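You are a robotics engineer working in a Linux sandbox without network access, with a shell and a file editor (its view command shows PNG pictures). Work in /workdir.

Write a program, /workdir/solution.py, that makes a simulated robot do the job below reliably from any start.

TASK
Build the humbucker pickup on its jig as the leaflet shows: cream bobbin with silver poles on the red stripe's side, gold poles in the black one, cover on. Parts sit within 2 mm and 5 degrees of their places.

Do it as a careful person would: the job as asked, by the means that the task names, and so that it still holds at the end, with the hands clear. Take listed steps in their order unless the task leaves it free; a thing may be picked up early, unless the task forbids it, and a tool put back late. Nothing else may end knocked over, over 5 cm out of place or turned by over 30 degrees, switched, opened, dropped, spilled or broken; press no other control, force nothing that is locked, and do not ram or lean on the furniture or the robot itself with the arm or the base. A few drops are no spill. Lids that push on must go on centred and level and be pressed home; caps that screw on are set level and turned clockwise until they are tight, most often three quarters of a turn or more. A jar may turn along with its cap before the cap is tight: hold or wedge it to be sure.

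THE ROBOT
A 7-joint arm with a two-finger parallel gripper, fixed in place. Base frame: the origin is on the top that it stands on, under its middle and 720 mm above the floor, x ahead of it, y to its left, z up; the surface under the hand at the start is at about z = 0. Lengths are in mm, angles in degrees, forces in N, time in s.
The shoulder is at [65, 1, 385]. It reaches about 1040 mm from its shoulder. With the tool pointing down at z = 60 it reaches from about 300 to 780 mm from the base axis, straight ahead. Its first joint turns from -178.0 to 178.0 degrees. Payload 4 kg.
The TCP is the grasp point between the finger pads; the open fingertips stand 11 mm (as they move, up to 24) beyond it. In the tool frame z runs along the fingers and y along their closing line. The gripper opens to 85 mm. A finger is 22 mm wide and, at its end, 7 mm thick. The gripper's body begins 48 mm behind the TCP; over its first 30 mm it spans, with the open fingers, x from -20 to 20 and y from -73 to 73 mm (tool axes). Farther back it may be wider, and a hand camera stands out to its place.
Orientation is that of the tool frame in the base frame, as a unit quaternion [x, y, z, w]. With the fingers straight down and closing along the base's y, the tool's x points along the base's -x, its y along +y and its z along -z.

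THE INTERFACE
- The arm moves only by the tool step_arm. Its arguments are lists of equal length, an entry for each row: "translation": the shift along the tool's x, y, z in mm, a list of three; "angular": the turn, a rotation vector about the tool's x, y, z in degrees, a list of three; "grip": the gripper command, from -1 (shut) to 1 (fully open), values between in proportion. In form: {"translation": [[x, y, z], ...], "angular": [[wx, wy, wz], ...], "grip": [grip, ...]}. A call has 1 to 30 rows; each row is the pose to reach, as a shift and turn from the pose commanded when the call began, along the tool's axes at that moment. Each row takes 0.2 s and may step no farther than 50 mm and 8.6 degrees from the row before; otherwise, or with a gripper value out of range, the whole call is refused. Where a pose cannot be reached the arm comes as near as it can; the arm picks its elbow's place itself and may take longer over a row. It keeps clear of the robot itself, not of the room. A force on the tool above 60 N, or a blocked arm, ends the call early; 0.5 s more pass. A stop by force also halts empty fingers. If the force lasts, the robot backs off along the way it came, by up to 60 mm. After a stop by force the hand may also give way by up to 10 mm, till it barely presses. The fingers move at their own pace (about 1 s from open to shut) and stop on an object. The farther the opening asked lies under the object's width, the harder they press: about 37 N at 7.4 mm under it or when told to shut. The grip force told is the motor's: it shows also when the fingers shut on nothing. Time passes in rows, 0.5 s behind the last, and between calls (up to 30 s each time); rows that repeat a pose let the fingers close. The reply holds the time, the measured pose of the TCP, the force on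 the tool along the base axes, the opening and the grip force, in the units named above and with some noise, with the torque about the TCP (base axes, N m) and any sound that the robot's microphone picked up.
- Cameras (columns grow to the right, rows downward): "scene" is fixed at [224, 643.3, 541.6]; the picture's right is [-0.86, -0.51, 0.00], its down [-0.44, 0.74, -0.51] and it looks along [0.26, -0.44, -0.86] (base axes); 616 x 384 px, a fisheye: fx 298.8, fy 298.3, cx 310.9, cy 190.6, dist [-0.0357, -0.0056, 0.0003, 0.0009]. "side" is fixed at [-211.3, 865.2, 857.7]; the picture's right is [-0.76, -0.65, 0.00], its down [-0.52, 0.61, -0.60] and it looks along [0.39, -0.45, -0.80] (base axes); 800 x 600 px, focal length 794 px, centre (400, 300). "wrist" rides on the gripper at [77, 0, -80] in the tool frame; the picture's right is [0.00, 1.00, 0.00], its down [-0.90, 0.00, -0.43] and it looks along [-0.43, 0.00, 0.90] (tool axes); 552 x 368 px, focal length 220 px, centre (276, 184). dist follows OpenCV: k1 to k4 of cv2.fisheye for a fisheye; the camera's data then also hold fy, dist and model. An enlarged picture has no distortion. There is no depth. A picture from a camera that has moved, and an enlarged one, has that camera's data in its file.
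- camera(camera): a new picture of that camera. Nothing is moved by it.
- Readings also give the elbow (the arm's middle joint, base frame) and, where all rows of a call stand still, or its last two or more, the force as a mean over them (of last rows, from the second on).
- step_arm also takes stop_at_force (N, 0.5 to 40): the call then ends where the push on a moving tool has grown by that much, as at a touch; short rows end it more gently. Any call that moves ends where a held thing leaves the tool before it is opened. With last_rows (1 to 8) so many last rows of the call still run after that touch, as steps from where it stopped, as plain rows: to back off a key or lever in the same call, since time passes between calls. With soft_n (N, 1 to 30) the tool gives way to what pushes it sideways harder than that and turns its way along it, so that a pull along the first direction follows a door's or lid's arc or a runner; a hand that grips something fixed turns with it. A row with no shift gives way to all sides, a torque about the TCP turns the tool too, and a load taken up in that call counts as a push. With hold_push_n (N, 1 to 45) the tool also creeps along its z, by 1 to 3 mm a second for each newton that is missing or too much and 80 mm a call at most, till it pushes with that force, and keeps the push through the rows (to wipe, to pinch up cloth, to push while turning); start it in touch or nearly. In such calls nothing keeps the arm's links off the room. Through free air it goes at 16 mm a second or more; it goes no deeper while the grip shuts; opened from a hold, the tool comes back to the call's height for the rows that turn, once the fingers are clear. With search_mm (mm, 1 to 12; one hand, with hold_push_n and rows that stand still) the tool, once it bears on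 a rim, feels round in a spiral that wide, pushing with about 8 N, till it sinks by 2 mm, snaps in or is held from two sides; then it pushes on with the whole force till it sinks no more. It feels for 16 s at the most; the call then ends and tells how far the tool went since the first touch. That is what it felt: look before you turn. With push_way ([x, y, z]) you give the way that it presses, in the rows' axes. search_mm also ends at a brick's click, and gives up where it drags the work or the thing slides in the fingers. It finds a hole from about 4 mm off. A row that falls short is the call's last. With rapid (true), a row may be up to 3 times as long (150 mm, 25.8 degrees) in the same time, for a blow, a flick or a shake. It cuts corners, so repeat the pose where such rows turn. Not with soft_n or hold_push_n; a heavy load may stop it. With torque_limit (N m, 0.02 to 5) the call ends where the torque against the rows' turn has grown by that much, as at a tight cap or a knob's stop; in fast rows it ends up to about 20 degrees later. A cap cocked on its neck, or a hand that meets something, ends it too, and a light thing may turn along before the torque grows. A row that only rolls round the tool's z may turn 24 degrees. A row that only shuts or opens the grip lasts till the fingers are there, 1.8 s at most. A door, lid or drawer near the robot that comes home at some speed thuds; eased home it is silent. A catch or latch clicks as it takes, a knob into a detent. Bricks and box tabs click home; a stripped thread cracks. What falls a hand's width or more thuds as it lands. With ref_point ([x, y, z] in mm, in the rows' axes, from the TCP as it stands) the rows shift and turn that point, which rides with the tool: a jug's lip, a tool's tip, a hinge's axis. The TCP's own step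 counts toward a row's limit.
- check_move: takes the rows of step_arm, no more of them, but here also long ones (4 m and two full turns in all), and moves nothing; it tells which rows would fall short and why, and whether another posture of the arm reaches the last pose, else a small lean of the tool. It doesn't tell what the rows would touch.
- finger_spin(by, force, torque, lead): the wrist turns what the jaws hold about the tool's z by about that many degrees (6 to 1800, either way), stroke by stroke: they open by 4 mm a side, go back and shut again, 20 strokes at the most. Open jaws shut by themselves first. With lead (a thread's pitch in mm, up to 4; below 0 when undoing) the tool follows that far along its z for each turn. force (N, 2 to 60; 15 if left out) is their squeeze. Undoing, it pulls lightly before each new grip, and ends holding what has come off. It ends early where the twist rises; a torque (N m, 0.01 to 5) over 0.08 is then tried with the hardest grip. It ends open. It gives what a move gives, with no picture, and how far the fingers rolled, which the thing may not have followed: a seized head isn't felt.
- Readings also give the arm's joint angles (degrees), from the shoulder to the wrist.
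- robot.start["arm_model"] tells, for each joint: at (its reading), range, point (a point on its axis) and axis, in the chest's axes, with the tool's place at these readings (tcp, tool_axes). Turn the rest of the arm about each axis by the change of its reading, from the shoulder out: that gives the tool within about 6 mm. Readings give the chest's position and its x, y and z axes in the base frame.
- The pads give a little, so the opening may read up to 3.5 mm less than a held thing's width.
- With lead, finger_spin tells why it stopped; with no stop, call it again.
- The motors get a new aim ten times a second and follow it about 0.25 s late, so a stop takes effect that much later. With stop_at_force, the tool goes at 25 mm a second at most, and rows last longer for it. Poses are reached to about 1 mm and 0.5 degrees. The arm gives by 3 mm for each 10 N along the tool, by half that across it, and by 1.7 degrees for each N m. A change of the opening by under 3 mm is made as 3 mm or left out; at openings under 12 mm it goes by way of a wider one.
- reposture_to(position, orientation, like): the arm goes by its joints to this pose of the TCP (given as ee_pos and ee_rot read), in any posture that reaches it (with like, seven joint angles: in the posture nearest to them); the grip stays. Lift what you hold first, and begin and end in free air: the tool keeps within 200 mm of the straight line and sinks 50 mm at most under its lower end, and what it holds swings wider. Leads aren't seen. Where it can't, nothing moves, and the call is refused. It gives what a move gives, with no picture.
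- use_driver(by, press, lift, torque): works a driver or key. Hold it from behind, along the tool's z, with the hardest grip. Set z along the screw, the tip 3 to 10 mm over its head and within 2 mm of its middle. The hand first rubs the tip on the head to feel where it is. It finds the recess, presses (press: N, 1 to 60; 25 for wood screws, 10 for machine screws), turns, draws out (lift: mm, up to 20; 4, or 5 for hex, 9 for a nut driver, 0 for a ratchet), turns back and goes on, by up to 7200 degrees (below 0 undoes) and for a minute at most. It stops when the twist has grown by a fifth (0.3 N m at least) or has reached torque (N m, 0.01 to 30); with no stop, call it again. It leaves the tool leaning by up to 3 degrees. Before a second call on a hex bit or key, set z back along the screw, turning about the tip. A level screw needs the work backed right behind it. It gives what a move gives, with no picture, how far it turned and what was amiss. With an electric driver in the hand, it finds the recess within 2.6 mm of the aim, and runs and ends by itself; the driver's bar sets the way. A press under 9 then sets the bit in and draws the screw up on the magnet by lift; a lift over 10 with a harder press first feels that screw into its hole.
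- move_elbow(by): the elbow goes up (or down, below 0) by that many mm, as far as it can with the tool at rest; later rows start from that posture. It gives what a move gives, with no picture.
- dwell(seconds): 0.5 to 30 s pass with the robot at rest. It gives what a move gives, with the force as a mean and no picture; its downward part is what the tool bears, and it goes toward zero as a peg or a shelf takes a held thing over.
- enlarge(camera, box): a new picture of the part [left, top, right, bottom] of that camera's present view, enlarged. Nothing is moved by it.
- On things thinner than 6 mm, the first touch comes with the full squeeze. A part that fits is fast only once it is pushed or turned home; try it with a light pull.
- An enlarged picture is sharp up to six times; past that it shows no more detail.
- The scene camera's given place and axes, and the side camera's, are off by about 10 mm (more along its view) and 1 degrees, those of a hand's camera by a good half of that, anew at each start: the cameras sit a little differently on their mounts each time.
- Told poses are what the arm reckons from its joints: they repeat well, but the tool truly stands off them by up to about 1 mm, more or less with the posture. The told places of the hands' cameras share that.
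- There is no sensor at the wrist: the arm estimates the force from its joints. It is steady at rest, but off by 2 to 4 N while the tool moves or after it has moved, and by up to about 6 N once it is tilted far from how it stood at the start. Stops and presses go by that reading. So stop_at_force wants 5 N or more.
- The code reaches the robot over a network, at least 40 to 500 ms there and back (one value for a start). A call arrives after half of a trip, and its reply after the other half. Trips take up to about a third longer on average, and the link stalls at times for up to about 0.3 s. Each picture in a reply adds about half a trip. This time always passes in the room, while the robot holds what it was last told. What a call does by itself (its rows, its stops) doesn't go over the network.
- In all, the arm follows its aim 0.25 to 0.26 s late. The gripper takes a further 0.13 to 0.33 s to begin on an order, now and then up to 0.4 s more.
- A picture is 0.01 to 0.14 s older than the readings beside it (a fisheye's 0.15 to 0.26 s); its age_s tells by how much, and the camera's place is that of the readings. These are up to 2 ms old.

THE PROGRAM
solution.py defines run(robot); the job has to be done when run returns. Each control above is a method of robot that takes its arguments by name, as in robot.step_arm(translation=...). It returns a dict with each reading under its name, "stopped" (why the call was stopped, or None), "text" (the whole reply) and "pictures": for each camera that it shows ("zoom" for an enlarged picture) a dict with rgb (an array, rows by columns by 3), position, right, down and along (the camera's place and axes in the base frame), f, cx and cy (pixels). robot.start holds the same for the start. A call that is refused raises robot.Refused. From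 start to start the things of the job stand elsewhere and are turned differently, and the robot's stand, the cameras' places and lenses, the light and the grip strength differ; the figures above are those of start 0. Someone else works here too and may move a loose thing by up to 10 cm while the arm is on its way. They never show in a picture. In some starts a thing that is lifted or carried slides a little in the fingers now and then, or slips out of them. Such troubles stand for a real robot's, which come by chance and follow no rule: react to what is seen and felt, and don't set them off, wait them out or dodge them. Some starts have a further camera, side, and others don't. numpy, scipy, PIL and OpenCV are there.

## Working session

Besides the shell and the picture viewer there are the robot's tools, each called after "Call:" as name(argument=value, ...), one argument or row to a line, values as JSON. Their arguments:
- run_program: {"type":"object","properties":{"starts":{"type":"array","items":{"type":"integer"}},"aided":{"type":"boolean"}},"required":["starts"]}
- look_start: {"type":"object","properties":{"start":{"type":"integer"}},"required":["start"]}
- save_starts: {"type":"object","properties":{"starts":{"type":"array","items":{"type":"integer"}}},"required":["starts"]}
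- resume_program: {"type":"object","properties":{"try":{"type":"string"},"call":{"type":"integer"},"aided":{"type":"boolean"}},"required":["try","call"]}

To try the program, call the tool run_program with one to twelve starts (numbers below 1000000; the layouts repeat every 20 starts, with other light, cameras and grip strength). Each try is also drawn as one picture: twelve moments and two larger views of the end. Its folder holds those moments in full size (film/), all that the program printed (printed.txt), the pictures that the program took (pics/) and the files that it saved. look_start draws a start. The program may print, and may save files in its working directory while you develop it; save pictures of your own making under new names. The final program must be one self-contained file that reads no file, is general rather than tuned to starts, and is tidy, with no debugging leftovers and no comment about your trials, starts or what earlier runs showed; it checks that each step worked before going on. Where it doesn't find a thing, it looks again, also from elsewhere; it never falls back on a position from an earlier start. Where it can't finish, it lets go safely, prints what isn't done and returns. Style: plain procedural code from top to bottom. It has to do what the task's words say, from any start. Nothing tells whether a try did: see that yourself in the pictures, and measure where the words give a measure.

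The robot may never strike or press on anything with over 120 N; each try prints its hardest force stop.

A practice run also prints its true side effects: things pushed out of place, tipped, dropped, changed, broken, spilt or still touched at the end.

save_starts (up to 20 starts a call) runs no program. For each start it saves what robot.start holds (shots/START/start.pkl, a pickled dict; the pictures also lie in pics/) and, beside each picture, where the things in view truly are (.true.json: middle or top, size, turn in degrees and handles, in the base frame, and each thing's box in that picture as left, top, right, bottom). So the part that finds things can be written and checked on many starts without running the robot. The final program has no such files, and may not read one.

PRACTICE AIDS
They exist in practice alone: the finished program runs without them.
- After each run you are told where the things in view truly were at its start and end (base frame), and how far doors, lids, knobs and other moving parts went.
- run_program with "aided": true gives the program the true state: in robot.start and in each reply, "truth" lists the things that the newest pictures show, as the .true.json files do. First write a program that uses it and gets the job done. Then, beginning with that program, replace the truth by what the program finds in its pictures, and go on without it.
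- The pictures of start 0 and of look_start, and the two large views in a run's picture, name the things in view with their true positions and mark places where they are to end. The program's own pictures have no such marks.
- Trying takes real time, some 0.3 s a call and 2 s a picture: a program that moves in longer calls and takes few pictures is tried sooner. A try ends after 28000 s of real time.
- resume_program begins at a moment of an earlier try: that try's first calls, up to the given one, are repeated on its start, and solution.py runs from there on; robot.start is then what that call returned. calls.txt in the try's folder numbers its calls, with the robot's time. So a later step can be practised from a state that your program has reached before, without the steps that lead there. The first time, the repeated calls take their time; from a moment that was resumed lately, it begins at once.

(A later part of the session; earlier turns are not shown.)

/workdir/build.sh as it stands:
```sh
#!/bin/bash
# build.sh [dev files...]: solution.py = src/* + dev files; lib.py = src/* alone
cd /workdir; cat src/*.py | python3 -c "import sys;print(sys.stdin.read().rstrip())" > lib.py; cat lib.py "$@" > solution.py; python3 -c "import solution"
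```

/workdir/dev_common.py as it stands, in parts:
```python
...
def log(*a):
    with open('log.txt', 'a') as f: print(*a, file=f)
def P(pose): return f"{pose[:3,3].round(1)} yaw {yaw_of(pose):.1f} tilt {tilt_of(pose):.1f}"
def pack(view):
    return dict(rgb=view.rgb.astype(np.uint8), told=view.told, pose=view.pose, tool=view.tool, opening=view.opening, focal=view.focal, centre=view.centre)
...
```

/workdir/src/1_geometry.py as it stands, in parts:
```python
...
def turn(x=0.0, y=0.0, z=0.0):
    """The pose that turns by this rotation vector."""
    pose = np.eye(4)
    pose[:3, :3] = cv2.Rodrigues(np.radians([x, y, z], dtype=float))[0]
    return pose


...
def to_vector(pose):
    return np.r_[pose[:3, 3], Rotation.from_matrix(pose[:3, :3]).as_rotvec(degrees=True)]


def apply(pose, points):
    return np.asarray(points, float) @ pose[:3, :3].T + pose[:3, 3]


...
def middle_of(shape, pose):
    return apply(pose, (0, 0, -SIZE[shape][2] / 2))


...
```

```bash
cd /workdir && cat src/7_parts.py src/8_planning.py
```

```text
# ---------------------------------------------------------------- finding loose parts

# A lying pole: its rim and streaks, and crosswise strokes past its ends that count against longer edges.
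POLE_SIDE = np.vstack([rectangle(0, 0, 0, SIZE["pole"][2], 2 * POLE_RADIUS, 1, 1)]
                      + [segment((-8, y, 0), (8, y, 0), 8) for y in (-2.5, 0, 2.5)]
                      + [segment((x, -6, 0), (x, 6, 0), 5) for x in (-19, -16, -13, 13, 16, 19)])
FACES = {"plate": np.vstack([PLATE_RIM, PLATE_HOLES]), "bobbin": BOBBIN_FACE,
         "cover": np.vstack([COVER_RIM, COVER_HOLES])}


def bobbin_name(views, pose):
    """Tells cream from black by the face's brightness against the whole picture's."""
    face = apply(pose, [(x, y, 0) for x in (-19.2, 0, 19.2) for y in (-6, 0, 6)])
    shades = [colour[1] / np.median(view.rgb[..., 1]) for view in views
              if (colour := colour_at(view, face)) is not None]
    return "cream bobbin" if min(shades, default=0) > 1.1 else "black bobbin"


def goldness(views, pose):
    """How much less blue the pole reflects than the things round it do."""
    skin = apply(pose, np.vstack([arc(0, 0, z, 3, 12)[:, :3] for z in (-1, -3, -6, -9, -12, -15)]))
    around = apply(shift(*middle_of("pole", pose)), arc(0, 0, 0, 17, 24)[:, :3])
    values = []
    for view in views:
        rgb = [sample(view.rgb, to_pixels(view, apply(inv(view.pose), points))) for points in (skin, around)]
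        yellow = [np.log((colours[:, 1] + 8) / (colours[:, 2] + 8)) for colours in rgb]
        values.append(np.percentile(yellow[0], 70) - np.median(yellow[1]))
    return float(np.mean(values))


def as_part(shape, pose, quality, views):
    if shape == "pole":
        name = "gold pole" if goldness(views, pose) > 0.3 else "silver pole"
    else:
        name = bobbin_name(views, pose) if shape == "bobbin" else {"plate": "baseplate", "cover": "cover"}[shape]
    return SimpleNamespace(name=name, shape=shape, pose=pose, quality=quality, failures=0)


def overlap(part, other):
    core = apply(part.pose, [(x * (SIZE[part.shape][0] - 10), 0, -z * SIZE[part.shape][2])
                             for x in (-0.5, -0.25, 0, 0.25, 0.5) for z in (0.2, 0.5, 0.8)])
    return distances(part_blocks(other.shape, other.pose)[:1], core).min() < (2 if part.shape == "pole" else 0)


def within(frame, half_size, part, margin=0.0):
    return (np.abs(apply(inv(frame), middle_of(part.shape, part.pose))[:2]) < np.add(half_size, margin)).all()


def best_apart(parts):
    """Of parts that would take up the same room, keeps the one that is seen best."""
    kept = []
    for part in sorted(parts, key=lambda part: (part.shape == "pole", -part.quality)):
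        if not any(overlap(part, other) for other in kept):
            kept.append(part)
    return kept


def fit_flat_part(shape, guess, views):
    """The best fit of a flat part near this guess, at whatever height and lean it lies."""
    ray = guess[:3, 3] - views[0].pose[:3, 3]
    best = guess, 0.0
    for roll, rise in product((0, -22, 22), (0, -7, 7)):
        start = shift(*ray / ray[2] * rise) @ guess @ turn(x=roll)
        best = max(best, fit(shape, start, views, (5, 5, 6, 12, 8, 4), (4, 3, 2, 1.5, 1, 0.7)),
                   key=lambda result: result[1])
        if best[1] > 0.83:
            break
    return best


def levelled(cell, part):
    """Takes the small errors of height and lean out of a flat part that lies on a level floor."""
    length, width, height = SIZE[part.shape]
    floor = floor_height(cell, corners_of(part.pose, (length / 6, width / 6))).max()
    if tilt_of(part.pose) < 8 and abs(part.pose[2, 3] - height - floor) < 2.5:
        part.pose = shift(*part.pose[:2, 3], floor + height) @ turn(z=yaw_of(part.pose))
    return part


def find_flat_parts(cell, views, frame, half_size, levels):
    """The loose baseplate, bobbins and cover in the patch, with their tops near one of these heights."""
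    found = []
    shapes = {shape for _, shape, _ in STEPS[len(cell.built):]} & set(FACES)
    for shape, level, pair in product(sorted(shapes), levels, (views, views[::-1])):
        grid = plan_grid(frame, np.add(half_size, 40), 1.2, level - 4 * (shape == "plate"))
        score, yaws = match(softened(edge_field(pair[0], grid)[0], 0.8), FACES[shape], 1.2, range(0, 180, 3))
        for index in peaks(score, 10, 0.28, 3):
            guess = SimpleNamespace(shape=shape, pose=shift(*grid[index]) @ turn(z=yaw_of(frame) + yaws[index]))
            if not any(part.quality > 0.8 and overlap(guess, part) for part in found):
                found.append(as_part(shape, *fit_flat_part(shape, guess.pose, pair), views))
    return [levelled(cell, part) for part in found if part.quality > 0.5 and within(frame, half_size, part, 15)
            and not any(overlap(part, built) for built in cell.built)]


def fit_pole(guess, views):
    """The pole's pose near this guess, and how well all views bear it out."""
    centre = shift(*middle_of("pole", guess))
    standing = tilt_of(guess) < 10
    spread = (1.5, 1.5, 0.5, 0, 0, 0) if standing else (2, 2, 2, 8, 8, 8)
    pose = fit("pole", guess, views, spread, (2, 1.5, 1, 0.7, 0.5), centre)[0]
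    if not all(in_sight(view, apply(pose, [(0, 0, 0), (0, 0, -10)])).all() for view in views):
        return pose, 0.0
    outlines, marks = [], []
    for view in views:
        own, score = fit("pole", pose, [view], (0.6, 0.6, 0, 0, 0, 0), (0.8, 0.5), centre)
        outlines.append(score)
        if standing:
            marks.append(support("pole top", own, [view]))
        else:
            streaks = [support("streaks", own @ shift(z=z), [view]) for z in (0, -20, 20)]
            marks.append(streaks[0] - max(0, *streaks[1:]) / 2)
    return pose, (np.mean(outlines) + min(marks)) / 2


def pole_guesses(cell, views, frame, half_size):
    """Poses of what may be poles, standing, lying or leaning on the surfaces in the patch."""
    step, length = 0.85, SIZE["pole"][2]
    ground = plan_grid(frame, half_size, step, 0)
    floor, covered, free = floor_height(cell, ground), covered_height(cell, ground), ~behind_leaflet(cell, ground)
    surface = np.maximum(floor, covered).astype(np.float32)
    lowest, highest = (near(surface, np.ones((21, 21))) for near in (cv2.erode, cv2.dilate))

    def search(edges, height, yaws, allowed, least):
        if not (allowed & free).any():
            return []
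        grid = plan_grid(frame, half_size, step, height)
        scores, angles = zip(*(match(softened(edge_field(view, grid)[0], 0.6), edges, step, yaws) for view in views))
        yaw = yaw_of(frame) + np.angle(np.exp(2j * np.radians(angles)).sum(0), deg=True) / 2
        score = (np.mean(scores, axis=0) + np.min(scores, axis=0)) / 2 * (allowed & free)
        return [(index, shift(*grid[index]) @ turn(z=yaw[index])) for index in peaks(score, 6 / step, least, 8)]

    for level in np.unique(floor):
        allowed = cv2.dilate((floor == level).astype(np.uint8), np.ones((7, 7))) > 0
        for _, guess in search(POLE_TOP, level + length, [0], allowed & (covered == 0), 0.2):
            yield guess
    for level in np.arange(0, surface.max() + 2.3, 4.5):
        allowed = (lowest < level + 2.3) & (highest > level - 2.3)
        for index, guess in search(POLE_SIDE, level + POLE_RADIUS, range(0, 180, 12), allowed, 0.2):
            for lean in (0, -35, 35) if highest[index] > lowest[index] else (0,):
                pose = guess @ turn(y=90 + lean) @ shift(z=length / 2)
                if support("streaks", pose, views) > 0.2:
                    yield pose


def find_poles(cell, views, frame, half_size):
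    """The poles in the patch, without those that would stick in something or repeat a clearer one."""
    solid = fixtures(cell) + [b for part in cell.loose + cell.built if part.shape != "pole"
                              for b in part_blocks(part.shape, part.pose)]
    fits = [fit_pole(guess, views) for guess in pole_guesses(cell, views, frame, half_size)]
    found = []
    for pose, quality in sorted(fits, key=lambda result: -result[1]):
        if quality < 0.25 or distances(solid, apply(pose, [(0, 0, z) for z in (-3, -6, -9)])).min() < 3:
            continue
        rays = [(view.pose[:3, 3], middle_of("pole", pose) - view.pose[:3, 3]) for view in views]
        if all(norm(np.cross(middle_of("pole", part.pose) - eye, ray)) > 6 * norm(ray)
               for part in found for eye, ray in rays):
            found.append(as_part("pole", pose, quality, views))
    return best_apart(found)


def inspect(cell, patches, half_size, height, slant=0.35):
    """Looks at these patches of the bench, and renews what is known of the loose parts in them."""
    set_opening(cell, FULL_OPENING)
    seen = []
    for frame in patches:
        try:
            seen.append((look_twice(cell, frame, np.add(half_size, 14), height, slant), frame, half_size))
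        except Trouble:
            rise(cell, 150)
    before = cell.loose
    cell.loose = [part for part in before if not any(within(frame, half_size, part, -3) for _, frame, _ in seen)]
    for patch in seen:
        over_jig = cell.surveys > 1 or len(patches) == 1
        cell.loose = best_apart(cell.loose + find_flat_parts(cell, *patch, (21, 35, 50) if over_jig else (21,)))
    for patch in seen:
        cell.loose = best_apart(cell.loose + find_poles(cell, *patch))
    for part, old in product(cell.loose, before):
        if part.name == old.name and overlap(part, old):
            part.failures = old.failures
    cell.loose = [part for part in cell.loose if part.quality > 0.45 or still_needed(cell, part.name)
                  > sum(other.name == part.name and other.quality > part.quality for other in cell.loose)]


def still_needed(cell, name):
    return sum(step[0] == name for step in STEPS) - sum(part.name == name for part in cell.built)


def survey(cell):
    """Looks over the board and the bench round it; from other places and wider each time."""
    xs, ys, slant = SURVEYS[min(cell.surveys, len(SURVEYS) - 1)]
    cell.surveys += 1
    spots = [(x, y) for row, y in enumerate(ys) for x in xs[::(-1) ** row]]
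    inspect(cell, [cell.board @ shift(x, y, 15) for x, y in spots], (105, 92), 250, slant)


SURVEYS = [((205, 0, -205), (-115, 65), 0.35)] * 2 + [((300, 100, -100, -300), (-200, -30, 100), 0.45)]


# ---------------------------------------------------------------- planning grasps and placings

GRIP_DEPTHS = {"plate": (6, 4, 2.4), "bobbin": (8, 5, 3.5), "pole": (8, 6, 4.2), "cover": (9, 6, 4)}
ENGAGEMENT = {"plate": 8.7, "bobbin": 10.0, "pole": 14.0, "cover": 14.0}
PAD_HALF_WIDTH, TURNING_LEAN = 11.0, 50.0
REGRASP_COST = 6.0


def hand_gap(blocks, openings, tools):
    return min(clearance(blocks, hand_balls(opening), tools) for opening in openings)


def squared(shape, in_hand):
    """The pose in the hand that a part takes once the jaws have shut on it."""
    middle = middle_of(shape, in_hand)
    up = in_hand[:3, 2] * (-1 if in_hand[2, 2] > 0 else 1)
    pitch = np.degrees(np.arctan2(-up[0], -up[2]))
    return shift(middle[0], 0, middle[2]) @ turn(y=pitch) @ turn(x=180) @ shift(z=SIZE[shape][2] / 2)


def upright_grasps(part):
    """Costs and poses of the fingertips for taking a part from above."""
    height = SIZE[part.shape][2]
    if part.shape == "pole":
        yaws, alongs, rolls = range(0, 360, 15), (0, -5, 5), (0,)
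    else:
        yaws, alongs = (0, 180), (0, -12, 12, -24, 24)
        rolls = range(-35, 36, 5) if tilt_of(part.pose) > 4 else (0, -6, 6, -12, 12)
    for yaw, along, roll, pitch in product(yaws, alongs, rolls, (0, -8, 8, -16, 16, -24, 24)):
        askew = abs(roll) > 8
        depths = [height / 2 + more for more in (5, 3.5, 2, 0.5)] if askew else GRIP_DEPTHS[part.shape]
        for rank, depth in enumerate(depths):
            cost = abs(pitch) / 10 + abs(roll) / 5 + abs(along) / max(alongs) * 1.5 + rank * 0.7
            yield cost, askew, (part.pose @ turn(z=yaw) @ shift(along, 0, -height / 2) @ turn(x=roll)
                                @ shift(z=height / 2 - depth) @ turn(y=pitch) @ turn(x=180))


def lying_grasps(part):
    """The same for a pole that lies or leans: at a slant by one end, to turn it upright, else square on."""
    middle = middle_of("pole", part.pose)
    for end, facing, (rank, below) in product((1, -1), (0, 180), enumerate((3.7, 3.0))):
        axis = part.pose[:3, 2] * end
        slope = np.degrees(np.arcsin(axis[2]))
        along_pole = shift(*middle) @ turn(z=np.degrees(np.arctan2(axis[1], axis[0]))) @ turn(y=-slope)
        for lean, corner in product((TURNING_LEAN, TURNING_LEAN + 10, TURNING_LEAN - 5), (4.5, 6, 3)):
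            if lean - slope <= TURNING_LEAN + 3:
                cost = abs(lean - TURNING_LEAN) / 8 + abs(corner - 4.5) / 3 + rank + facing / 90
                yield cost, True, (along_pole @ shift(corner, 0, -below) @ turn(y=lean) @ shift(-PAD_HALF_WIDTH)
                                   @ turn(z=180 - facing) @ turn(x=180))
        for lean, along in product((0, 10, 20), (0, 4, 8)):
            yield (5 + lean / 10 + along / 5 + rank, True,
                   along_pole @ shift(along, 0, -below) @ turn(y=lean) @ turn(z=facing) @ turn(x=180))


def grasps(cell, part, seat):
    """Plans for taking the part, the best first; those that can seat it at once are preferred."""
    width = SIZE[part.shape][1]
    lying = part.shape == "pole" and tilt_of(part.pose) > 10
    plans = []
    for cost, regrasp, tips in (lying_grasps if lying else upright_grasps)(part):
        goal = tips @ shift(z=-tip_reach(width))
        away = np.array([0, 0, 1]) - goal[:3, 1] * goal[2, 1]
        stop = shift(*away / norm(away) * 34) @ goal
        turning = abs(to_polar(goal)[5] - to_polar(cell.aim)[5]) / 400
        plans.append(SimpleNamespace(cost=cost + strain(goal) + turning + REGRASP_COST * regrasp,
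                                     goal=goal, stop=stop, regrasp=regrasp))
    others, itself = obstacles(cell, without=part), part_blocks(part.shape, part.pose)[:1]

    def surcharge(plan):
        way = line_to(plan.stop, plan.goal, 12)
        if strain(plan.stop, 10) == np.inf or hand_gap(others, [width], plan.goal) < 0.6:
            return np.inf
        gaps = {width + spare: min(hand_gap(others, [width + spare], way) + 0.5, 3.5 + spare / 100,
                                   hand_gap(itself, [width + spare], plan.goal) - 0.5) for spare in (6, 10, 15)}
        plan.opening = max(gaps, key=lambda opening: min(gaps[opening], 3.6) - opening / 1000)
        if gaps[plan.opening] < 1.1:
            return np.inf
        later = 0.0
        if not plan.regrasp:
            in_hand = squared(part.shape, inv(plan.goal) @ part.pose)
            later = min([REGRASP_COST] + [placing.cost for placing in placings(cell, part, in_hand, seat)])
        return max(0, 3.5 - gaps[plan.opening]) / 2 + later

    return cheapest(plans, surcharge)


def placings(cell, part, in_hand, seat):
    """Plans for bringing a held part to its seat; play tells how far over it the fingers must stop."""
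    width = SIZE[part.shape][1]
    blocks, plans = obstacles(cell, without=part), []
    for yaw in (0, 180, 90, -90) if part.shape == "pole" else (0, 180):
        seated = seat @ turn(z=yaw) @ inv(in_hand)
        if tilt_of(seated) > 30 or strain(seated) == np.inf:
            continue
        for play in np.arange(-1, ENGAGEMENT[part.shape] - 3.9):
            goal = shift(z=play) @ seated
            if hand_gap(blocks, [width, width + 5], goal) > 0.5:
                plans.append(SimpleNamespace(cost=strain(seated) + (abs(yaw) == 90) * 1.5, yaw=yaw, play=play,
                                             goal=goal, stop=shift(z=ENGAGEMENT[part.shape] + 14) @ seated))
                break
    return sorted(plans, key=lambda plan: plan.cost)


def resting_places(cell, part):
    """Plans for setting a held part down on a free stretch of the board, upright if the hand can."""
    length, width, height = SIZE[part.shape]
    upright = tilt_of(part.in_hand) < 95 - TURNING_LEAN + 3
    lie = shift(z=height) if upright else shift(z=POLE_RADIUS) @ turn(y=90) @ shift(z=height / 2)
    if not upright and (lie @ inv(part.in_hand))[2, 2] > 0:
        lie = lie @ turn(z=180)
    raised = obstacles(cell)[2:]
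    load = load_balls(part.shape, part.in_hand)
    plans = []
    for x, y in product(range(-230, 231, 20), range(-70, 71, 14)):
        spot = cell.board @ shift(x, y, BOARD_TOP)
        room = min(distances(raised, apply(spot, (0, 0, 3))), 270 - abs(x), 112 - abs(y))
        radius = to_polar(spot)[0]
        cost = (max(0, 45 + length / 3 - room) / 8 + abs(radius - (420 if upright else 500)) / 120
                + norm(spot[:2, 3] - cell.aim[:2, 3]) / 400)
        for yaw in range(0, 360, 30 if upright else 180) if room > width / 2 + 14 else ():
            goal = spot @ turn(z=yaw) @ lie @ inv(part.in_hand)
            if (np.abs(apply(inv(cell.board) @ goal, load[:, :3])[:, :2]) < (260, 100)).all():
                plans.append(SimpleNamespace(cost=cost + strain(goal) + abs(to_polar(goal)[5]) / 180,
                                             goal=goal, stop=shift(z=30) @ goal))

    def surcharge(plan):
        gap = min(hand_gap(raised, [width + 12], plan.goal), clearance(raised, load, plan.goal) - 6)
        return max(0, 12 - gap) / 4 if gap > 4 else np.inf

    return cheapest(plans, surcharge)
```

```bash
cd /workdir && cat src/9_job.py; cat dev_common.py; cat data.py; cat lay.py; cat mont.py
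```

```text
# ---------------------------------------------------------------- handling a part

SEEN_WELL = {"plate": 0.45, "bobbin": 0.55, "pole": 0.3, "cover": 0.55}


def surround(part, margin):
    """The corners of a box round the part."""
    length, width, height = SIZE[part.shape]
    length = 113 if part.shape == "plate" else length
    return apply(part.pose, list(product((-length / 2 - margin, length / 2 + margin),
                                         (-width / 2 - margin, width / 2 + margin), (-height - margin, margin))))


def is_gripping(cell):
    return cell.held is not None and cell.reading["grip_width"] > SIZE[cell.held.shape][1] - 3.6


def check_grip(cell, stopped=None):
    if not is_gripping(cell):
        raise Trouble(f"the {cell.held.name} is not in the fingers")


def confirm(cell, part):
    """Looks at the part from just over it; returns how far it stands off what was thought."""
    view = snap(cell, surround(part, 6))
    middle = shift(*middle_of(part.shape, part.pose))
    upright_pole = part.shape == "pole" and tilt_of(part.pose) < 10
    pose, quality = fit(part.shape, part.pose, [view], (2, 2, 0, 0, 0, 0 if upright_pole else 3),
                        (3, 2, 1.5, 1, 0.7, 0.5), middle,
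                        hidden_by([other for other in cell.loose + cell.built if other is not part]))
    if quality < SEEN_WELL[part.shape] or as_part(part.shape, pose, quality, [view]).name != part.name:
        raise Trouble(f"the {part.name} is not where it was seen")
    change, part.pose = pose @ inv(part.pose), pose
    return change


def pick(cell, part, seat):
    """Takes the part and lifts it; tells whether it has to be set down and taken anew."""
    width = SIZE[part.shape][1]
    set_opening(cell, width + 10)
    plan = travel(cell, grasps(cell, part, seat))
    set_opening(cell, plan.opening)
    change = confirm(cell, part)
    stop, goal = change @ plan.stop, change @ plan.goal
    away = (stop - goal)[:3, 3] / norm((stop - goal)[:3, 3])
    sinking = tip_reach(width) - tip_reach(plan.opening)
    on_floor = hand_gap(fixtures(cell), [width], shift(*away * -1.5) @ goal) < 0
    glide(cell, stop)
    stopped = glide(cell, shift(*away * (-sinking - 3) * on_floor) @ goal, 3, stop_at_force=7)
    if (cell.tool - goal)[:3, 3] @ away > 2.5:
        glide(cell, stop)
        raise Trouble(f"the fingers met something on their way to the {part.name}")
    if stopped:
        glide(cell, shift(*away * (sinking + 0.7)) @ cell.tool)
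    set_opening(cell, width - 8)
    part.in_hand = squared(part.shape, inv(cell.tool) @ part.pose)
    cell.loose.remove(part)
    cell.held = part
    check_grip(cell)
    askew = abs(cell.reading["grip_width"] - width) > 1.5
    glide(cell, shift(z=30) @ cell.aim, 8)
    check_grip(cell)
    return plan.regrasp or askew


def measure_in_hand(cell):
    """Finds how the part sits in the fingers, where it may have slid or swung."""
    part = cell.held
    part.pose = cell.tool @ part.in_hand
    view = snap(cell, surround(part, 7))
    pads = view.tool @ shift(z=tip_reach(SIZE[part.shape][1]) - 4)
    best = part.pose, -1.0
    for slide, sink, swing in sorted(product((0, -4, 4), (0, 4), (0, -10, 10)), key=np.count_nonzero):
        guess = pads @ shift(slide, 0, sink) @ turn(y=swing) @ inv(pads) @ view.tool @ part.in_hand
        best = max(best, fit(part.shape, guess, [view], (2, 0.6, 1, 1, 2, 0.7), (2.5, 1.5, 1, 0.7, 0.5, 0.4), pads),
                   key=lambda result: result[1])
        if best[1] > SEEN_WELL[part.shape] + 0.25:
            break
    if best[1] < SEEN_WELL[part.shape]:
        raise Trouble(f"the {part.name} does not sit well in the fingers")
    part.pose, part.in_hand = best[0], inv(view.tool) @ best[0]


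def move_jig(cell, jig):
    for part in cell.built:
        part.pose = jig @ inv(cell.jig) @ part.pose
    cell.jig = jig


def track_jig(cell):
    """Measures the jig anew from where the hand is, and returns the picture."""
    view = snap(cell, corners_of(cell.jig @ shift(z=JIG_BASE), (82, 52)))
    hidden = hidden_by(cell.built + cell.loose + ([cell.held] if cell.held else []))
    jig, quality = fit("jig", cell.jig, [view], (2, 2, 0, 0, 0, 1), (3, 2, 1, 0.7, 0.5), hidden=hidden)
    if quality < 0.55:
        raise Trouble("the jig is not where it was")
    move_jig(cell, jig)
    return view


def let_go(cell):
    part, cell.held = cell.held, None
    set_opening(cell, cell.reading["grip_width"] + 6)
    part.pose = cell.tool @ part.in_hand
    return part


def set_down(cell):
    """Puts the held part on a free stretch of the board."""
    plan = travel(cell, resting_places(cell, cell.held))
    check_grip(cell)
    if glide(cell, shift(z=-4) @ plan.goal, 3, stop_at_force=6):
        glide(cell, shift(z=0.5) @ cell.tool)
    part = let_go(cell)
    part.pose = plan.goal @ part.in_hand
    cell.loose.append(part)
    glide(cell, shift(z=40) @ cell.aim, 6)
    return part


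def insert(cell, place):
    """Brings the held part over its seat, aims it by sight, and lowers it until it is well in."""
    part = cell.held
    plan = travel(cell, placings(cell, part, part.in_hand, cell.jig @ shift(*place)))
    for _ in range(3):
        check_grip(cell)
        measure_in_hand(cell)
        track_jig(cell)
        plans = [again for again in placings(cell, part, part.in_hand, cell.jig @ shift(*place))
                 if again.yaw == plan.yaw]
        if not plans:
            break
        plan = plans[0]
        glide(cell, plan.stop)
        glide(cell, shift(z=-10) @ plan.stop, 5)
        glide(cell, plan.goal, 1.2, stop_at_force=8)
        check_grip(cell)
        if (cell.tool @ part.in_hand)[2, 3] - place[2] < max(plan.play, 0) + 2:
            let_go(cell)
            glide(cell, shift(z=45) @ cell.aim, 8)
            return
        glide(cell, plan.stop, 6)
    raise Trouble(f"the {part.name} does not go in")


def seat_error(cell, part, view):
    """How far over its seat the part stands in this view; infinite if it is not there."""
    spread = (0.4, 0.4, 3, 0, 0, 0) if part.shape == "pole" else (0.4, 0.4, 3, 3, 3, 0.5)
    hidden = hidden_by([other for other in cell.built if other is not part])
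    pose, quality = max((fit(part.shape, shift(z=z) @ part.pose, [view], spread, (1.5, 1, 0.7, 0.5), hidden=hidden)
                         for z in (0, 3, 6, 10)), key=lambda result: result[1])
    if quality < SEEN_WELL[part.shape]:
        return np.inf
    off = to_vector(inv(part.pose) @ pose)
    return max(norm(off[:3]), norm(off[3:]) / 2.5)


def verify(cell, part):
    track_jig(cell)
    error = seat_error(cell, part, snap(cell, surround(part, 10)))
    if error > 1.5:
        raise Trouble(f"the {part.name} is not seated")


# ---------------------------------------------------------------- the job

def look_closely(cell, point, shape):
    half_size, height = ((55, 40), 150) if shape == "pole" else ((85, 60), 200)
    inspect(cell, [shift(*point[:2], 15) @ turn(z=yaw_of(cell.board))], half_size, height)


def choose(cell, name):
    """The loose part of this name that is easiest to take."""
    stock = [part for part in cell.loose if part.name == name]
    if len(stock) < still_needed(cell, name):
        survey(cell)
        stock = [part for part in cell.loose if part.name == name]
    if not stock:
        raise Trouble(f"no {name} was found")
    return min(stock, key=lambda part: part.failures + (tilt_of(part.pose) > 10) * 0.5 - part.quality)


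def fit_part(cell, name, shape, place):
    """One step of the leaflet."""
    for _ in range(10):
        part = None
        try:
            part = choose(cell, name)
            if pick(cell, part, cell.jig @ shift(*place)):
                look_closely(cell, set_down(cell).pose[:3, 3], shape)
                continue
            insert(cell, place)
            part.pose = cell.jig @ shift(*place)
            verify(cell, part)
            cell.built.append(part)
            return
        except Trouble as trouble:
            print(f"{trouble}; trying again")
            recover(cell, part)
    raise Trouble(f"the {name} could not be fitted")


def recover(cell, part):
    """Frees the hand and looks at where things went wrong."""
    spots = [cell.aim[:3, 3]] if cell.held else []
    if is_gripping(cell):
        spots = [set_down(cell).pose[:3, 3]]
    elif cell.held:
        let_go(cell)
    rise(cell, 110)
    if part is not None:
        part.failures += 1
        for point in spots or [part.pose[:3, 3]]:
            look_closely(cell, point, part.shape)


def run(robot):
    cell = new_cell(robot)
    try:
        find_station(cell)
        survey(cell)
        for step in STEPS:
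            fit_part(cell, *step)
        print("The pickup is built.")
    except (Trouble, robot.Refused) as trouble:
        print(f"Stopped: {trouble}. Not fitted: {', '.join(step[0] for step in STEPS[len(cell.built):])}.")
    rise(cell, 180)

# ================================================================ dev hooks
import pickle, time, traceback
np.set_printoptions(precision=2, suppress=True, linewidth=200)
def log(*a):
    with open('log.txt', 'a') as f: print(*a, file=f)
def P(pose): return f"{pose[:3,3].round(1)} yaw {yaw_of(pose):.1f} tilt {tilt_of(pose):.1f}"
def pack(view):
    return dict(rgb=view.rgb.astype(np.uint8), told=view.told, pose=view.pose, tool=view.tool, opening=view.opening, focal=view.focal, centre=view.centre)
_send = send
def send(cell, poses, **options):
    s = _send(cell, poses, **options); r = cell.reading
    log(f"   send n{len(poses)} t{r['clock']} {P(poses[-1])} err {(cell.tool[:3,3]-poses[-1][:3,3]).round(1)} F{r['force']} w{r['grip_width']} q{[round(a) for a in r['joint angles']]}", options or '', s or '')
    return s
_arm_can = arm_can
def arm_can(cell, poses):
    stride = int(np.ceil(len(poses) / 28))
    t = cell.robot.check_move(**as_rows(cell, poses[::-stride][::-1]))["text"]
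    if 'fall short' in t: log('   CHECK', P(poses[-1]), t[:260])
    return 'fall short' not in t
import pickle,glob,numpy as np,cv2
from types import SimpleNamespace
import lib as L
np.set_printoptions(precision=2,suppress=True,linewidth=200)
def unpack(p):
    pic=dict(rgb=p['rgb'],position=p['told'][:3,3],right=p['told'][:3,0],down=p['told'][:3,1],along=p['told'][:3,2],f=p['focal'][0],cx=p['centre'][0]+.5,cy=p['centre'][1]+.5)
    v=L.make_view(pic,tool=p['tool'],opening=p['opening']); v.pose=p['pose']; return v
RUNS=sorted(glob.glob('/workdir/runs/008_*/out.pkl')+glob.glob('/workdir/runs/009_*/out.pkl'))
def load(f):
    d=pickle.load(open(f,'rb')); d['name']=f.split('/')[-2]
    d['views']=[(fr,h,[unpack(v) for v in vs]) for fr,h,vs in d['views']]
    d['cell']=SimpleNamespace(jig=d['jig'],board=d['board'],leaflet=d['leaflet'],loose=[],built=[],mount=d['mount'])
    T={}
    for t in d['truth'].values():
        if not any(o['name']==t['name'] and np.linalg.norm(np.subtract(o['centre'],t['centre']))<4 for o in T.values()): T[len(T)]=t
    d['truth']=list(T.values())
    return d
def overlay(v,items,scale=1):
    im=np.ascontiguousarray(cv2.resize(np.clip(v.rgb,0,255).astype(np.uint8),None,fx=scale,fy=scale,interpolation=cv2.INTER_CUBIC))
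    for shape,pose,*col in items:
        e=L.outline(shape,L.apply(L.inv(pose),v.pose[:3,3]))
        for q in L.to_pixels(v,L.apply(L.inv(v.pose)@pose,e[:,:3])):
            x,y=np.round((q+.5)*scale-.5).astype(int)
            if 0<=x<im.shape[1] and 0<=y<im.shape[0]: im[y,x]=col[0] if col else (0,255,0)
    return im
def sheet(ims,cols,out):
    from PIL import Image
    ims=list(ims)+[ims[0]*0]*(-len(ims)%cols)
    Image.fromarray(np.vstack([np.hstack(ims[i:i+cols]) for i in range(0,len(ims),cols)])).save('/workdir/pics/'+out)
import pickle,json,numpy as np
for s in range(20):
    d=pickle.load(open(f'shots/{s}/start.pkl','rb'))
    th={}
    for c in d['pictures']:
        for t in json.load(open(f'shots/{s}/pics/000_{c}.true.json'))['things']:
            th[(t['name'],tuple(t['centre']))]=t
    J=[t for t in th.values() if 'jig' in t['name']]
    print('---',s,d['ee_pos'],len(d['pictures']),'scene',d['pictures']['scene']['position'],'jig',[(j['centre'],j['yaw']) for j in J])
    if not J: continue
    J=J[0];a=np.radians(J['yaw']);R=np.array([[np.cos(a),np.sin(a),0],[-np.sin(a),np.cos(a),0],[0,0,1]]);o=np.array(J['centre'][:2]+[0])
    out=[]
    for k,t in sorted(th.items()):
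        if 'jig' in t['name'] or 'board' in t['name']: continue
        n=t['name'].replace('wound ','').replace(' pole piece','').replace('pickup ','').replace('black cover','cov').replace('brass baseplate','base').replace(' bobbin','')
        p=R@(np.array(t['centre'])-o)
        ex={k:v for k,v in t.items() if k not in('name','centre','size','yaw','tilt','foot_top_z','box')}
        out.append(f"{n} {p[0]:.0f},{p[1]:.0f},{p[2]:.0f}"+(f" y{(t['yaw']-J['yaw']+180)%360-180:.0f}" if 'yaw' in t and 'pole' not in t['name'] else '')+(f" T{t['tilt']}" if t.get('tilt') else '')+(str(ex) if ex else ''))
    print('  '+' | '.join(out)); print('   robot at',(R@-o).round())
import sys
from PIL import Image, ImageDraw
def mont(out,files,cols,w=None,label=True):
    ims=[Image.open(f).convert('RGB') for f in files]
    if w: ims=[im.resize((w,int(im.height*w/im.width)),Image.LANCZOS) for im in ims]
    W=max(i.width for i in ims);H=max(i.height for i in ims)
    M=Image.new('RGB',(W*cols,H*((len(ims)+cols-1)//cols)))
    for i,im in enumerate(ims):
        if label: ImageDraw.Draw(im).text((2,2),files[i].split('/')[-1][:-4],fill=(0,255,0))
        M.paste(im,((i%cols)*W,(i//cols)*H))
    M.save(out)
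if __name__=='__main__':
    mont(sys.argv[1],sys.argv[4:],int(sys.argv[2]),int(sys.argv[3]))
```

```bash
cd /workdir && cat dev_survey.py; ls runs | tail -20; ls runs/009_start0* 2>/dev/null | head; python3 lay.py | head -70
```

```text
def run(robot):
    cell = new_cell(robot); out = dict(views=[]); t0 = time.process_time()
    global snap, calibrate
    _snap = snap; shots = []
    def snap(cell, corners):
        v = _snap(cell, corners); shots.append(v); log('   snap', to_vector(inv(cell.tool) @ v.tool), v.focal[0]); return v
    try:
        find_station(cell)
        log('station', P(cell.jig), P(inv(cell.jig) @ cell.board), P(inv(cell.jig) @ cell.leaflet), 'mount', to_vector(cell.mount), 'cpu', time.process_time() - t0, 'support', [round(support('bare jig', cell.jig, [v]), 2) for v in shots])
        out['calib'] = [pack(v) for v in shots]
        log('height', feel_height(cell))
        set_opening(cell, 85)
        for x, y in ((205, -115), (0, -115), (-205, -115), (-205, 65), (0, 65), (205, 65)):
            frame = cell.board @ shift(x, y, 15)
            out['views'].append((frame, (112, 98), [pack(v) for v in look_twice(cell, frame, (112, 98), 250)]))
            for t in cell.reading.get('truth', []): out.setdefault('truth', {})[(t['name'], str(t.get('centre')))] = t
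    except Exception:
        log(traceback.format_exc())
    out.update(jig=cell.jig, board=cell.board, leaflet=cell.leaflet, mount=cell.mount)
    pickle.dump(out, open('out.pkl', 'wb'))
003_start0
004_start0
005_start0
006_start0
007_start0
008_start13
008_start19
008_start5
009_start21
009_start22
009_start23
009_start24
009_start26
009_start27
009_start28
009_start29
009_start32
009_start35
009_start37
009_start38
--- 0 [-138.6, 438.4, 259.1] 3 scene [224.  643.3 541.6] jig [([180.0, 470.0, 24.0], -90.0)]
  cov -222,61,17 y-42 | base 165,-50,25 y0 | gold 100,-107,10 | gold 148,-102,10 | gold -139,14,19 | gold -148,40,19 | silver -141,-95,10 | silver -64,-80,19 | silver -229,-63,23 | silver -109,13,19 | black 204,90,16 y-168 | cream 165,15,16 y0
   robot at [ 470. -180.    0.]
--- 1 [442.1, 296.3, 357.6] 3 scene [  58.2 -646.6  702.4] jig [([389.0, 290.0, 24.0], 45.0)]
  cov -118,103,17 y20 | base 165,-50,25 y0 | gold -233,91,19 | gold -105,21,19 | gold -158,-63,23 | gold -42,-88,19 | leaflet -36,272,133 y5 | silver -203,-97,10 | silver -236,-163,10 | silver -8,-72,19 | silver 83,-132,10 | black 139,63,16 y121 | cream 247,3,16 y88
   robot at [-480.   70.    0.]
--- 2 [502.3, -207.5, 292.7] 3 scene [  48.1 -498.9  699.6] jig []
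--- 3 [-224.1, 358.2, 350.0] 3 scene [219.8 503.  699.7] jig []
--- 4 [457.9, -41.9, 262.3] 3 scene [217.4 497.8 699.8] jig [([424.0, 240.0, 24.0], -135.0)]
  cov -140,54,17 y132 | blue flannel 420,150,17{'corners': [[307.0, -261.0, 12.0], [349.0, -176.0, 16.0], [202.0, -54.0, 3.0], [181.0, -247.0, 7.0]], 'top_z': 50.0, 'own_corners': [[264.0, -91.0, 1.0], [161.0, -131.0, 2.0], [181.0, -247.0, 7.0], [342.0, -159.0, 3.0]], 'lies_open': 0.3} | base 165,-50,25 y0 | gold 90,-84,19 | gold 4,-100,10 | gold -243,81,19 | gold -267,76,10 | leaflet -41,253,133 y3 | silver -54,-96,10 | silver -125,-95,10 | silver -216,-107,10 | silver -194,-21,23 | black 218,98,16 y116 | cream 129,37,16 y58
   robot at [ 470. -130.    0.]
--- 5 [45.0, 457.2, 297.6] 3 scene [ 407.1 -637.3  710.8] jig [([180.0, 470.0, 24.0], -90.0)]
  cov -140,91,17 y6 | base 165,-50,25 y0 | gold -197,-116,5 T90 | gold -125,-115,5 T90 | gold -21,-86,19 | gold -217,19,19 | silver -233,-158,10 | silver 43,-66,19 | silver -133,6,19 | silver -252,61,19 | black 117,123,11 y4 T31 | cream 225,26,16 y-8
   robot at [ 470. -180.    0.]
--- 6 [265.7, -424.0, 274.5] 3 scene [228.  646.6 702.2] jig [([470.0, -180.0, 24.0], 180.0)]
  cov -146,115,16 y9 T15 | blue flannel 421,150,17{'corners': [[32.0, -452.0, 12.0], [122.0, -421.0, 16.0], [105.0, -231.0, 3.0], [-47.0, -353.0, 7.0]], 'top_z': 50.0, 'own_corners': [[122.0, -300.0, 1.0], [22.0, -256.0, 2.0], [-47.0, -353.0, 7.0], [129.0, -404.0, 3.0]], 'lies_open': 0.3} | base 165,-50,25 y0 | gold 65,-81,19 | gold -86,-71,19 | gold -170,-84,19 | gold -255,89,19 | leaflet -0,260,133 y0 | silver -54,-84,19 | silver -106,5,19 | silver -229,-63,23 | silver -234,61,19 | black 162,95,16 y147 | cream 165,15,16 y0
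   robot at [ 470. -180.    0.]
--- 7 [-19.6, 479.0, 300.2] 3 scene [ 407.1 -492.4  703.6] jig [([230.0, 470.0, 24.0], -90.0)]
  cov -175,65,17 y0 | base 165,-50,25 y0 | gold 139,-138,10 | gold -127,-101,10 | gold -107,16,19 | gold -134,21,19 | silver 74,-123,10 | silver -222,-112,5 T90 | silver -95,-72,19 | silver -215,8,19 | black -47,106,16 y174 | cream 258,73,16 y-105
   robot at [ 470. -230.    0.]
--- 8 [293.9, 321.9, 343.6] 3 scene [  50.4 -487.4  706.3] jig [([460.0, 134.0, 24.0], -135.0)]
  cov -170,88,17 y-87 | base 165,-50,25 y0 | gold -14,-82,19 | gold -86,-103,10 | gold -93,16,19 | gold -190,8,19 | silver 146,-115,10 | silver -131,-107,10 | silver -233,-120,10 | silver -249,64,19 | black 168,117,14 y31 T15 | cream 165,15,16 y0
   robot at [ 420. -231.    0.]
--- 9 [356.7, 410.1, 331.3] 3 scene [ 396.1 -639.1  544.8] jig [([230.0, 420.0, 24.0], -90.0)]
  cov -224,89,17 y123 | base 165,-50,25 y0 | gold 116,-111,10 | gold 79,-109,10 | gold -191,6,19 | gold -139,47,19 | leaflet 52,258,133 y-1 | silver 71,-139,10 | silver 155,-116,10 | silver -218,-110,10 | silver -193,-21,23 | black 223,119,13 y-167 T21 | cream 205,19,16 y-175
   robot at [ 420. -230.    0.]
--- 10 [517.0, -178.2, 266.6] 3 scene [ 410.3 -491.1  548. ] jig [([420.0, -180.0, 24.0], 180.0)]
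  cov -198,105,17 y-144 | base 165,-50,25 y0 | gold 79,-126,10 | gold 40,-100,10 | gold -182,22,19 | gold -229,-21,23 | leaflet 40,277,133 y3 | silver -57,-101,10 | silver -139,-87,19 | silver -234,-150,10 | silver -269,86,10 | black 165,75,16 y0 | cream 165,15,16 y0
   robot at [ 420. -180.    0.]
--- 11 [-44.3, 470.0, 327.1] 3 scene [ 57.3 648.2 541.5] jig [([230.0, 420.0, 24.0], -90.0)]
  cov -144,60,17 y172 | base 165,-50,25 y0 | gold 144,-124,10 | gold -204,-100,10 | gold -121,-21,23 | gold -270,90,10 | silver -239,-120,10 | silver 27,-75,19 | silver -63,-71,19 | silver -191,11,19 | black 165,75,16 y0 | cream 141,28,16 y10
   robot at [ 420. -230.    0.]
--- 12 [497.9, -54.3, 301.6] 3 scene [401.1 635.  553.6] jig [([424.0, 240.0, 24.0], -135.0)]
  cov -129,97,17 y-20 | blue flannel 420,150,17{'corners': [[307.0, -261.0, 12.0], [349.0, -176.0, 16.0], [202.0, -54.0, 3.0], [181.0, -247.0, 7.0]], 'top_z': 50.0, 'own_corners': [[264.0, -91.0, 1.0], [161.0, -131.0, 2.0], [181.0, -247.0, 7.0], [342.0, -159.0, 3.0]], 'lies_open': 0.3} | base 165,-50,25 y0 | gold 107,-109,10 | gold -85,-100,10 | gold -194,-64,23 | gold -235,136,5 T90 | leaflet 35,268,133 y4 | silver 78,-159,10 | silver 11,-71,19 | silver -230,-63,23 | silver -147,27,19 | black 201,81,16 y30 | cream 165,15,16 y0
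   robot at [ 470. -130.    0.]
--- 13 [491.2, -234.0, 299.8] 3 scene [392.9 486.7 553.5] jig [([480.0, -70.0, 24.0], 0.0)]
  cov -175,65,17 y0 | base 165,-50,25 y0 | gold -256,72,19 | gold -229,-21,23 | gold -88,-75,19 | gold -7,-67,19 | silver -223,-159,10 | silver -206,16,19 | silver -157,-21,23 | silver 151,-114,10 | black 121,97,16 y-172 | cream 227,67,16 y-31
   robot at [-480.   70.    0.]
--- 14 [-55.1, -421.3, 295.0] 3 scene [ 223.6 -494.4  700.9] jig [([205.0, -389.0, 24.0], 135.0)]
  cov -136,73,17 y-96 | blue flannel 421,150,17{'corners': [[-297.0, -272.0, 12.0], [-211.0, -313.0, 16.0], [-90.0, -167.0, 3.0], [-283.0, -145.0, 7.0]], 'top_z': 50.0, 'own_corners': [[-126.0, -228.0, 1.0], [-166.0, -126.0, 2.0], [-283.0, -145.0, 7.0], [-194.0, -306.0, 3.0]], 'lies_open': 0.3} | base 165,-50,25 y0 | gold 158,-112,10 | gold 109,-100,10 | gold -238,65,19 | gold -175,-96,10 | leaflet 114,257,133 y-1 | silver -99,-55,19 | silver -191,28,19 | silver -97,-103,10 | silver -240,-100,10 | black 69,84,16 y-179 | cream 231,70,16 y71
   robot at [ 420. -130.    0.]
--- 15 [-175.6, -425.0, 308.8] 3 scene [  49.6 -492.4  701.5] jig [([99.0, -424.0, 24.0], 135.0)]
  cov -66,98,17 y159 | blue flannel 421,151,17{'corners': [[-403.0, -307.0, 12.0], [-317.0, -348.0, 16.0], [-196.0, -202.0, 3.0], [-389.0, -181.0, 7.0]], 'top_z': 50.0, 'own_corners': [[-232.0, -264.0, 1.0], [-272.0, -161.0, 2.0], [-389.0, -181.0, 7.0], [-300.0, -342.0, 3.0]], 'lies_open': 0.3} | base 165,-50,25 y0 | gold 69,-114,10 | gold 89,-161,10 | gold -275,70,5 T90 | gold -229,-21,23 | leaflet 15,267,133 y4 | silver 117,-5,19 | silver 52,-85,19 | silver -203,-98,9 T126 | silver -217,-124,10 | black 189,59,16 y73 | cream 256,64,16 y-116
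   robot at [ 370. -230.    0.]
--- 16 [201.4, 396.4, 304.4] 3 scene [ 409.4 -640.9  707. ] jig [([180.0, 470.0, 24.0], -90.0)]
  cov -155,95,17 y133 | base 165,-50,25 y0 | gold -107,-107,10 | gold 28,-89,19 | gold -193,-63,23 | gold -186,10,19 | leaflet 24,276,133 y1 | silver -236,-158,10 | silver -148,-96,10 | silver 66,-82,19 | silver -108,21,19 | black 2,97,16 y30 | cream 134,18,16 y-23
   robot at [ 470. -180.    0.]
--- 17 [310.0, -339.4, 355.0] 3 scene [213.8 488.1 707.7] jig []
--- 18 [121.6, 443.4, 323.0] 3 scene [392.8 638.1 548.8] jig [([230.0, 470.0, 24.0], -90.0)]
  cov -115,100,17 y92 | base 165,-50,25 y0 | gold 84,-162,10 | gold -9,-101,5 T90 | gold -229,-21,23 | gold -121,29,19 | leaflet 15,260,133 y0 | silver 115,-116,10 | silver 40,-78,19 | silver -229,-63,23 | silver -150,14,19 | black 150,88,16 y87 | cream 240,75,16 y-65
   robot at [ 470. -230.    0.]
--- 19 [112.9, -531.9, 261.4] 3 scene [406.  490.2 704.7] jig [([134.0, -389.0, 24.0], 135.0)]
  cov 38,109,17 y25 | base 165,-50,25 y0 | gold 76,-137,10 | gold -165,49,19 | gold -68,-100,10 | gold -256,52,19 | leaflet 26,271,133 y-2 | silver 71,-102,5 T90 | silver -33,-108,10 | silver -196,5,19 | silver -233,-161,10 | black 208,113,15 y28 T19 | cream 165,15,16 y0
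   robot at [ 370. -180.    0.]
```

View /workdir/start0/pics/000_side.png

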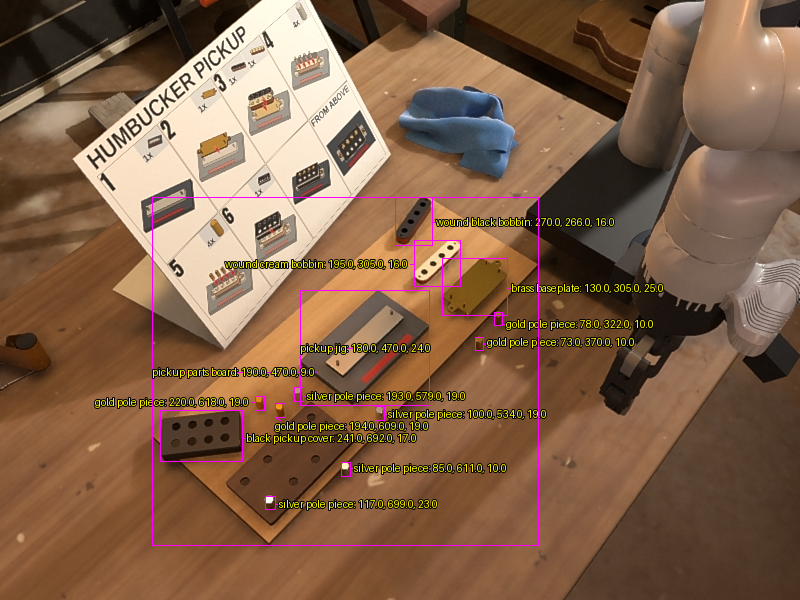

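```bash
cd /workdir && cat > dev_job.py <<'EOF'

# ---- dev: log of the whole job
SHOTS = []; EVENTS = []; CTX = []
def truth_near(cell, name, point):
    best = None
    for t in cell.reading.get('truth', []) or []:
        if all(w in t['name'] for w in name.split()) and 'centre' in t:
            d = np.subtract(point, t['centre'])
            if best is None or norm(d) < norm(best[0]): best = d, t
    return '' if best is None else f" | off truth {best[0].round(1)} yaw {best[1].get('yaw')} tilt {best[1].get('tilt')}"
def PP(cell, part):
    return f"{part.name} q{part.quality:.2f} {P(part.pose)}" + truth_near(cell, part.name, middle_of(part.shape, part.pose))
_snap = snap
def snap(cell, corners):
    v = _snap(cell, corners); v.index = len(SHOTS)
    SHOTS.append(dict(pack(v), ctx=list(CTX), truth=cell.reading.get('truth')))
    log(f"   snap #{v.index} {CTX[-1:]} f{v.focal[0]:.0f}")
    return v
_fit = fit
def fit(shape, guess, views, spread, reaches, frame=None, hidden=None):
    pose, q = _fit(shape, guess, views, spread, reaches, frame, hidden)
    if CTX and CTX[-1] in LOGGED_FITS:
        log(f"     fit {shape} #{[v.index for v in views]} q{q:.2f} moved {to_vector(inv(guess) @ pose)}")
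        EVENTS.append(dict(ctx=CTX[-1], shape=shape, guess=guess, pose=pose, q=q, views=[v.index for v in views]))
    return pose, q
LOGGED_FITS = {'confirm', 'measure_in_hand', 'track_jig', 'seat_error', 'verify'}
def traced(name, after=None):
    f = globals().get(name)
    if f is None: return
    def g(cell, *a, **k):
        CTX.append(name); t0 = time.process_time()
        log(f"{' ' * (len(CTX) - 1)}> {name} t{cell.reading['clock']}", *[x.name if hasattr(x, 'name') else x for x in a if hasattr(x, 'name') or isinstance(x, str)])
        try:
            r = f(cell, *a, **k)
        except Trouble as e:
            log(f"{' ' * (len(CTX) - 1)}! {name}: {e}"); raise
        finally:
            CTX.pop()
        if after: after(cell, r, *a)
        if time.process_time() - t0 > 3: log(f"{' ' * len(CTX)}  ({name} cpu {time.process_time() - t0:.0f})")
        return r
    globals()[name] = g
def show_loose(cell, *_):
    for p in sorted(cell.loose, key=lambda p: p.name): log('    loose', PP(cell, p))
traced('find_station', lambda c, r: log('station', P(c.jig), '| board', P(inv(c.jig) @ c.board), '| leaflet', P(inv(c.jig) @ c.leaflet), '| mount', to_vector(c.mount), truth_near(c, 'jig', apply(c.jig, (0, 0, 24)))))
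traced('inspect', show_loose)
traced('confirm', lambda c, r, p: log('    confirmed', PP(c, p)))
traced('measure_in_hand', lambda c, r: log('    in hand', to_vector(c.held.in_hand @ turn(x=180)), PP(c, c.held)))
traced('track_jig', lambda c, r: log('    jig', P(c.jig), truth_near(c, 'jig', apply(c.jig, (0, 0, 24)))))
traced('seat_error', lambda c, r, p, *_: log('    seat error', np.round(r, 2), PP(c, p)))
for _name in 'survey pick insert set_down verify recover fit_part let_go look_closely press_home refind_jig check_build'.split(): traced(_name)
_travel = travel
def travel(cell, plans):
    plan = _travel(cell, plans)
    extra = {k: (round(float(v), 1) if not isinstance(v, (bool, np.bool_)) else v) for k, v in vars(plan).items() if np.ndim(v) == 0}
    if CTX[-1:] != ['inspect'] and CTX[-1:] != ['find_station']: log('    plan', extra, 'goal', P(plan.goal))
    return plan
_new_cell = new_cell
def new_cell(robot):
    global CELL
    CELL = _new_cell(robot); return CELL
_run = run
def run(robot):
    try: _run(robot)
    except Exception: log(traceback.format_exc()); print('CRASH')
    c = CELL
    log('END t', c.reading['clock'], 'cpu', round(time.process_time()), 'built', len(c.built), 'shots', len(SHOTS))
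    pickle.dump(dict(shots=SHOTS, events=EVENTS, jig=c.jig, board=c.board, leaflet=c.leaflet, mount=c.mount), open('job.pkl', 'wb'))
EOF
./build.sh dev_common.py dev_job.py
```

```text
(no output)
```

Call:
run_program(
  starts=[0],
  aided=true,
)

```text
start 0: the program ran to its end; ended at 1258 s after 895 calls; force stops 0; side effects: none; picture: runs/010_start0/film.png
truly, at the start (base frame, mm): brass baseplate middle [130.0, 305.0, 25.0], turned -90.0 degrees; wound cream bobbin middle [195.0, 305.0, 16.0], turned -90.0 degrees; wound black bobbin middle [270.0, 266.0, 16.0], turned 102.0 degrees; silver pole piece middle [117.0, 699.0, 23.0], turned -90.0 degrees; silver pole piece middle [193.0, 579.0, 19.0], turned 45.0 degrees; silver pole piece middle [100.0, 534.0, 19.0], turned 59.0 degrees; silver pole piece middle [85.0, 611.0, 10.0], turned 101.0 degrees; gold pole piece middle [194.0, 609.0, 19.0], turned 103.0 degrees; gold pole piece middle [220.0, 618.0, 19.0], turned 8.0 degrees; gold pole piece middle [73.0, 370.0, 10.0], turned -168.0 degrees; gold pole piece middle [78.0, 322.0, 10.0], turned 28.0 degrees; black pickup cover middle [241.0, 692.0, 17.0], turned -132.0 degrees; pickup jig middle [180.0, 470.0, 24.0], turned -90.0 degrees; pickup parts board middle [190.0, 470.0, 9.0], turned -90.0 degrees
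truly, at the end (base frame, mm): brass baseplate middle [180.0, 470.0, 36.0], turned -90.0 degrees; wound cream bobbin middle [169.0, 471.0, 39.0], turned -90.0 degrees; wound black bobbin middle [191.0, 470.0, 39.0], turned 90.0 degrees; silver pole piece middle [117.0, 699.0, 23.0], turned -90.0 degrees; silver pole piece middle [246.0, 340.0, 19.0], turned 165.0 degrees; silver pole piece middle [169.0, 499.0, 42.0], turned 44.0 degrees; silver pole piece middle [169.0, 481.0, 42.0], turned -162.0 degrees; gold pole piece middle [194.0, 609.0, 19.0], turned 103.0 degrees; gold pole piece middle [220.0, 618.0, 19.0], turned 8.0 degrees; gold pole piece middle [73.0, 370.0, 10.0], turned -168.0 degrees; gold pole piece middle [78.0, 322.0, 10.0], turned 28.0 degrees; black pickup cover middle [241.0, 692.0, 17.0], turned -132.0 degrees; pickup jig middle [180.0, 470.0, 24.0], turned -90.0 degrees; pickup parts board middle [190.0, 470.0, 9.0], turned -90.0 degrees; blue flannel middle [330.0, 49.0, 17.0], its own corners [[300.0, 122.0, 1.0], [256.0, 22.0, 2.0], [353.0, -47.0, 7.0], [404.0, 129.0, 3.0]], 30% lying open; pickup leaflet middle [450.0, 399.0, 133.0], turned -80.0 degrees
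the silver pole is not seated; trying again
the silver pole is not where it was seen; trying again
the silver pole does not go in; trying again
no free way was found; trying again
the silver pole is not where it was seen; trying again
the silver pole is not where it was seen; trying again
no free way was found; trying again
the silver pole is not where it was seen; trying again
the silver pole does not go in; trying again
the silver pole is not where it was seen; trying again
Stopped: the silver pole could not be fitted. Not fitted: silver pole, silver pole, silver pole, gold pole, gold pole, gold pole, gold pole, cover.
```

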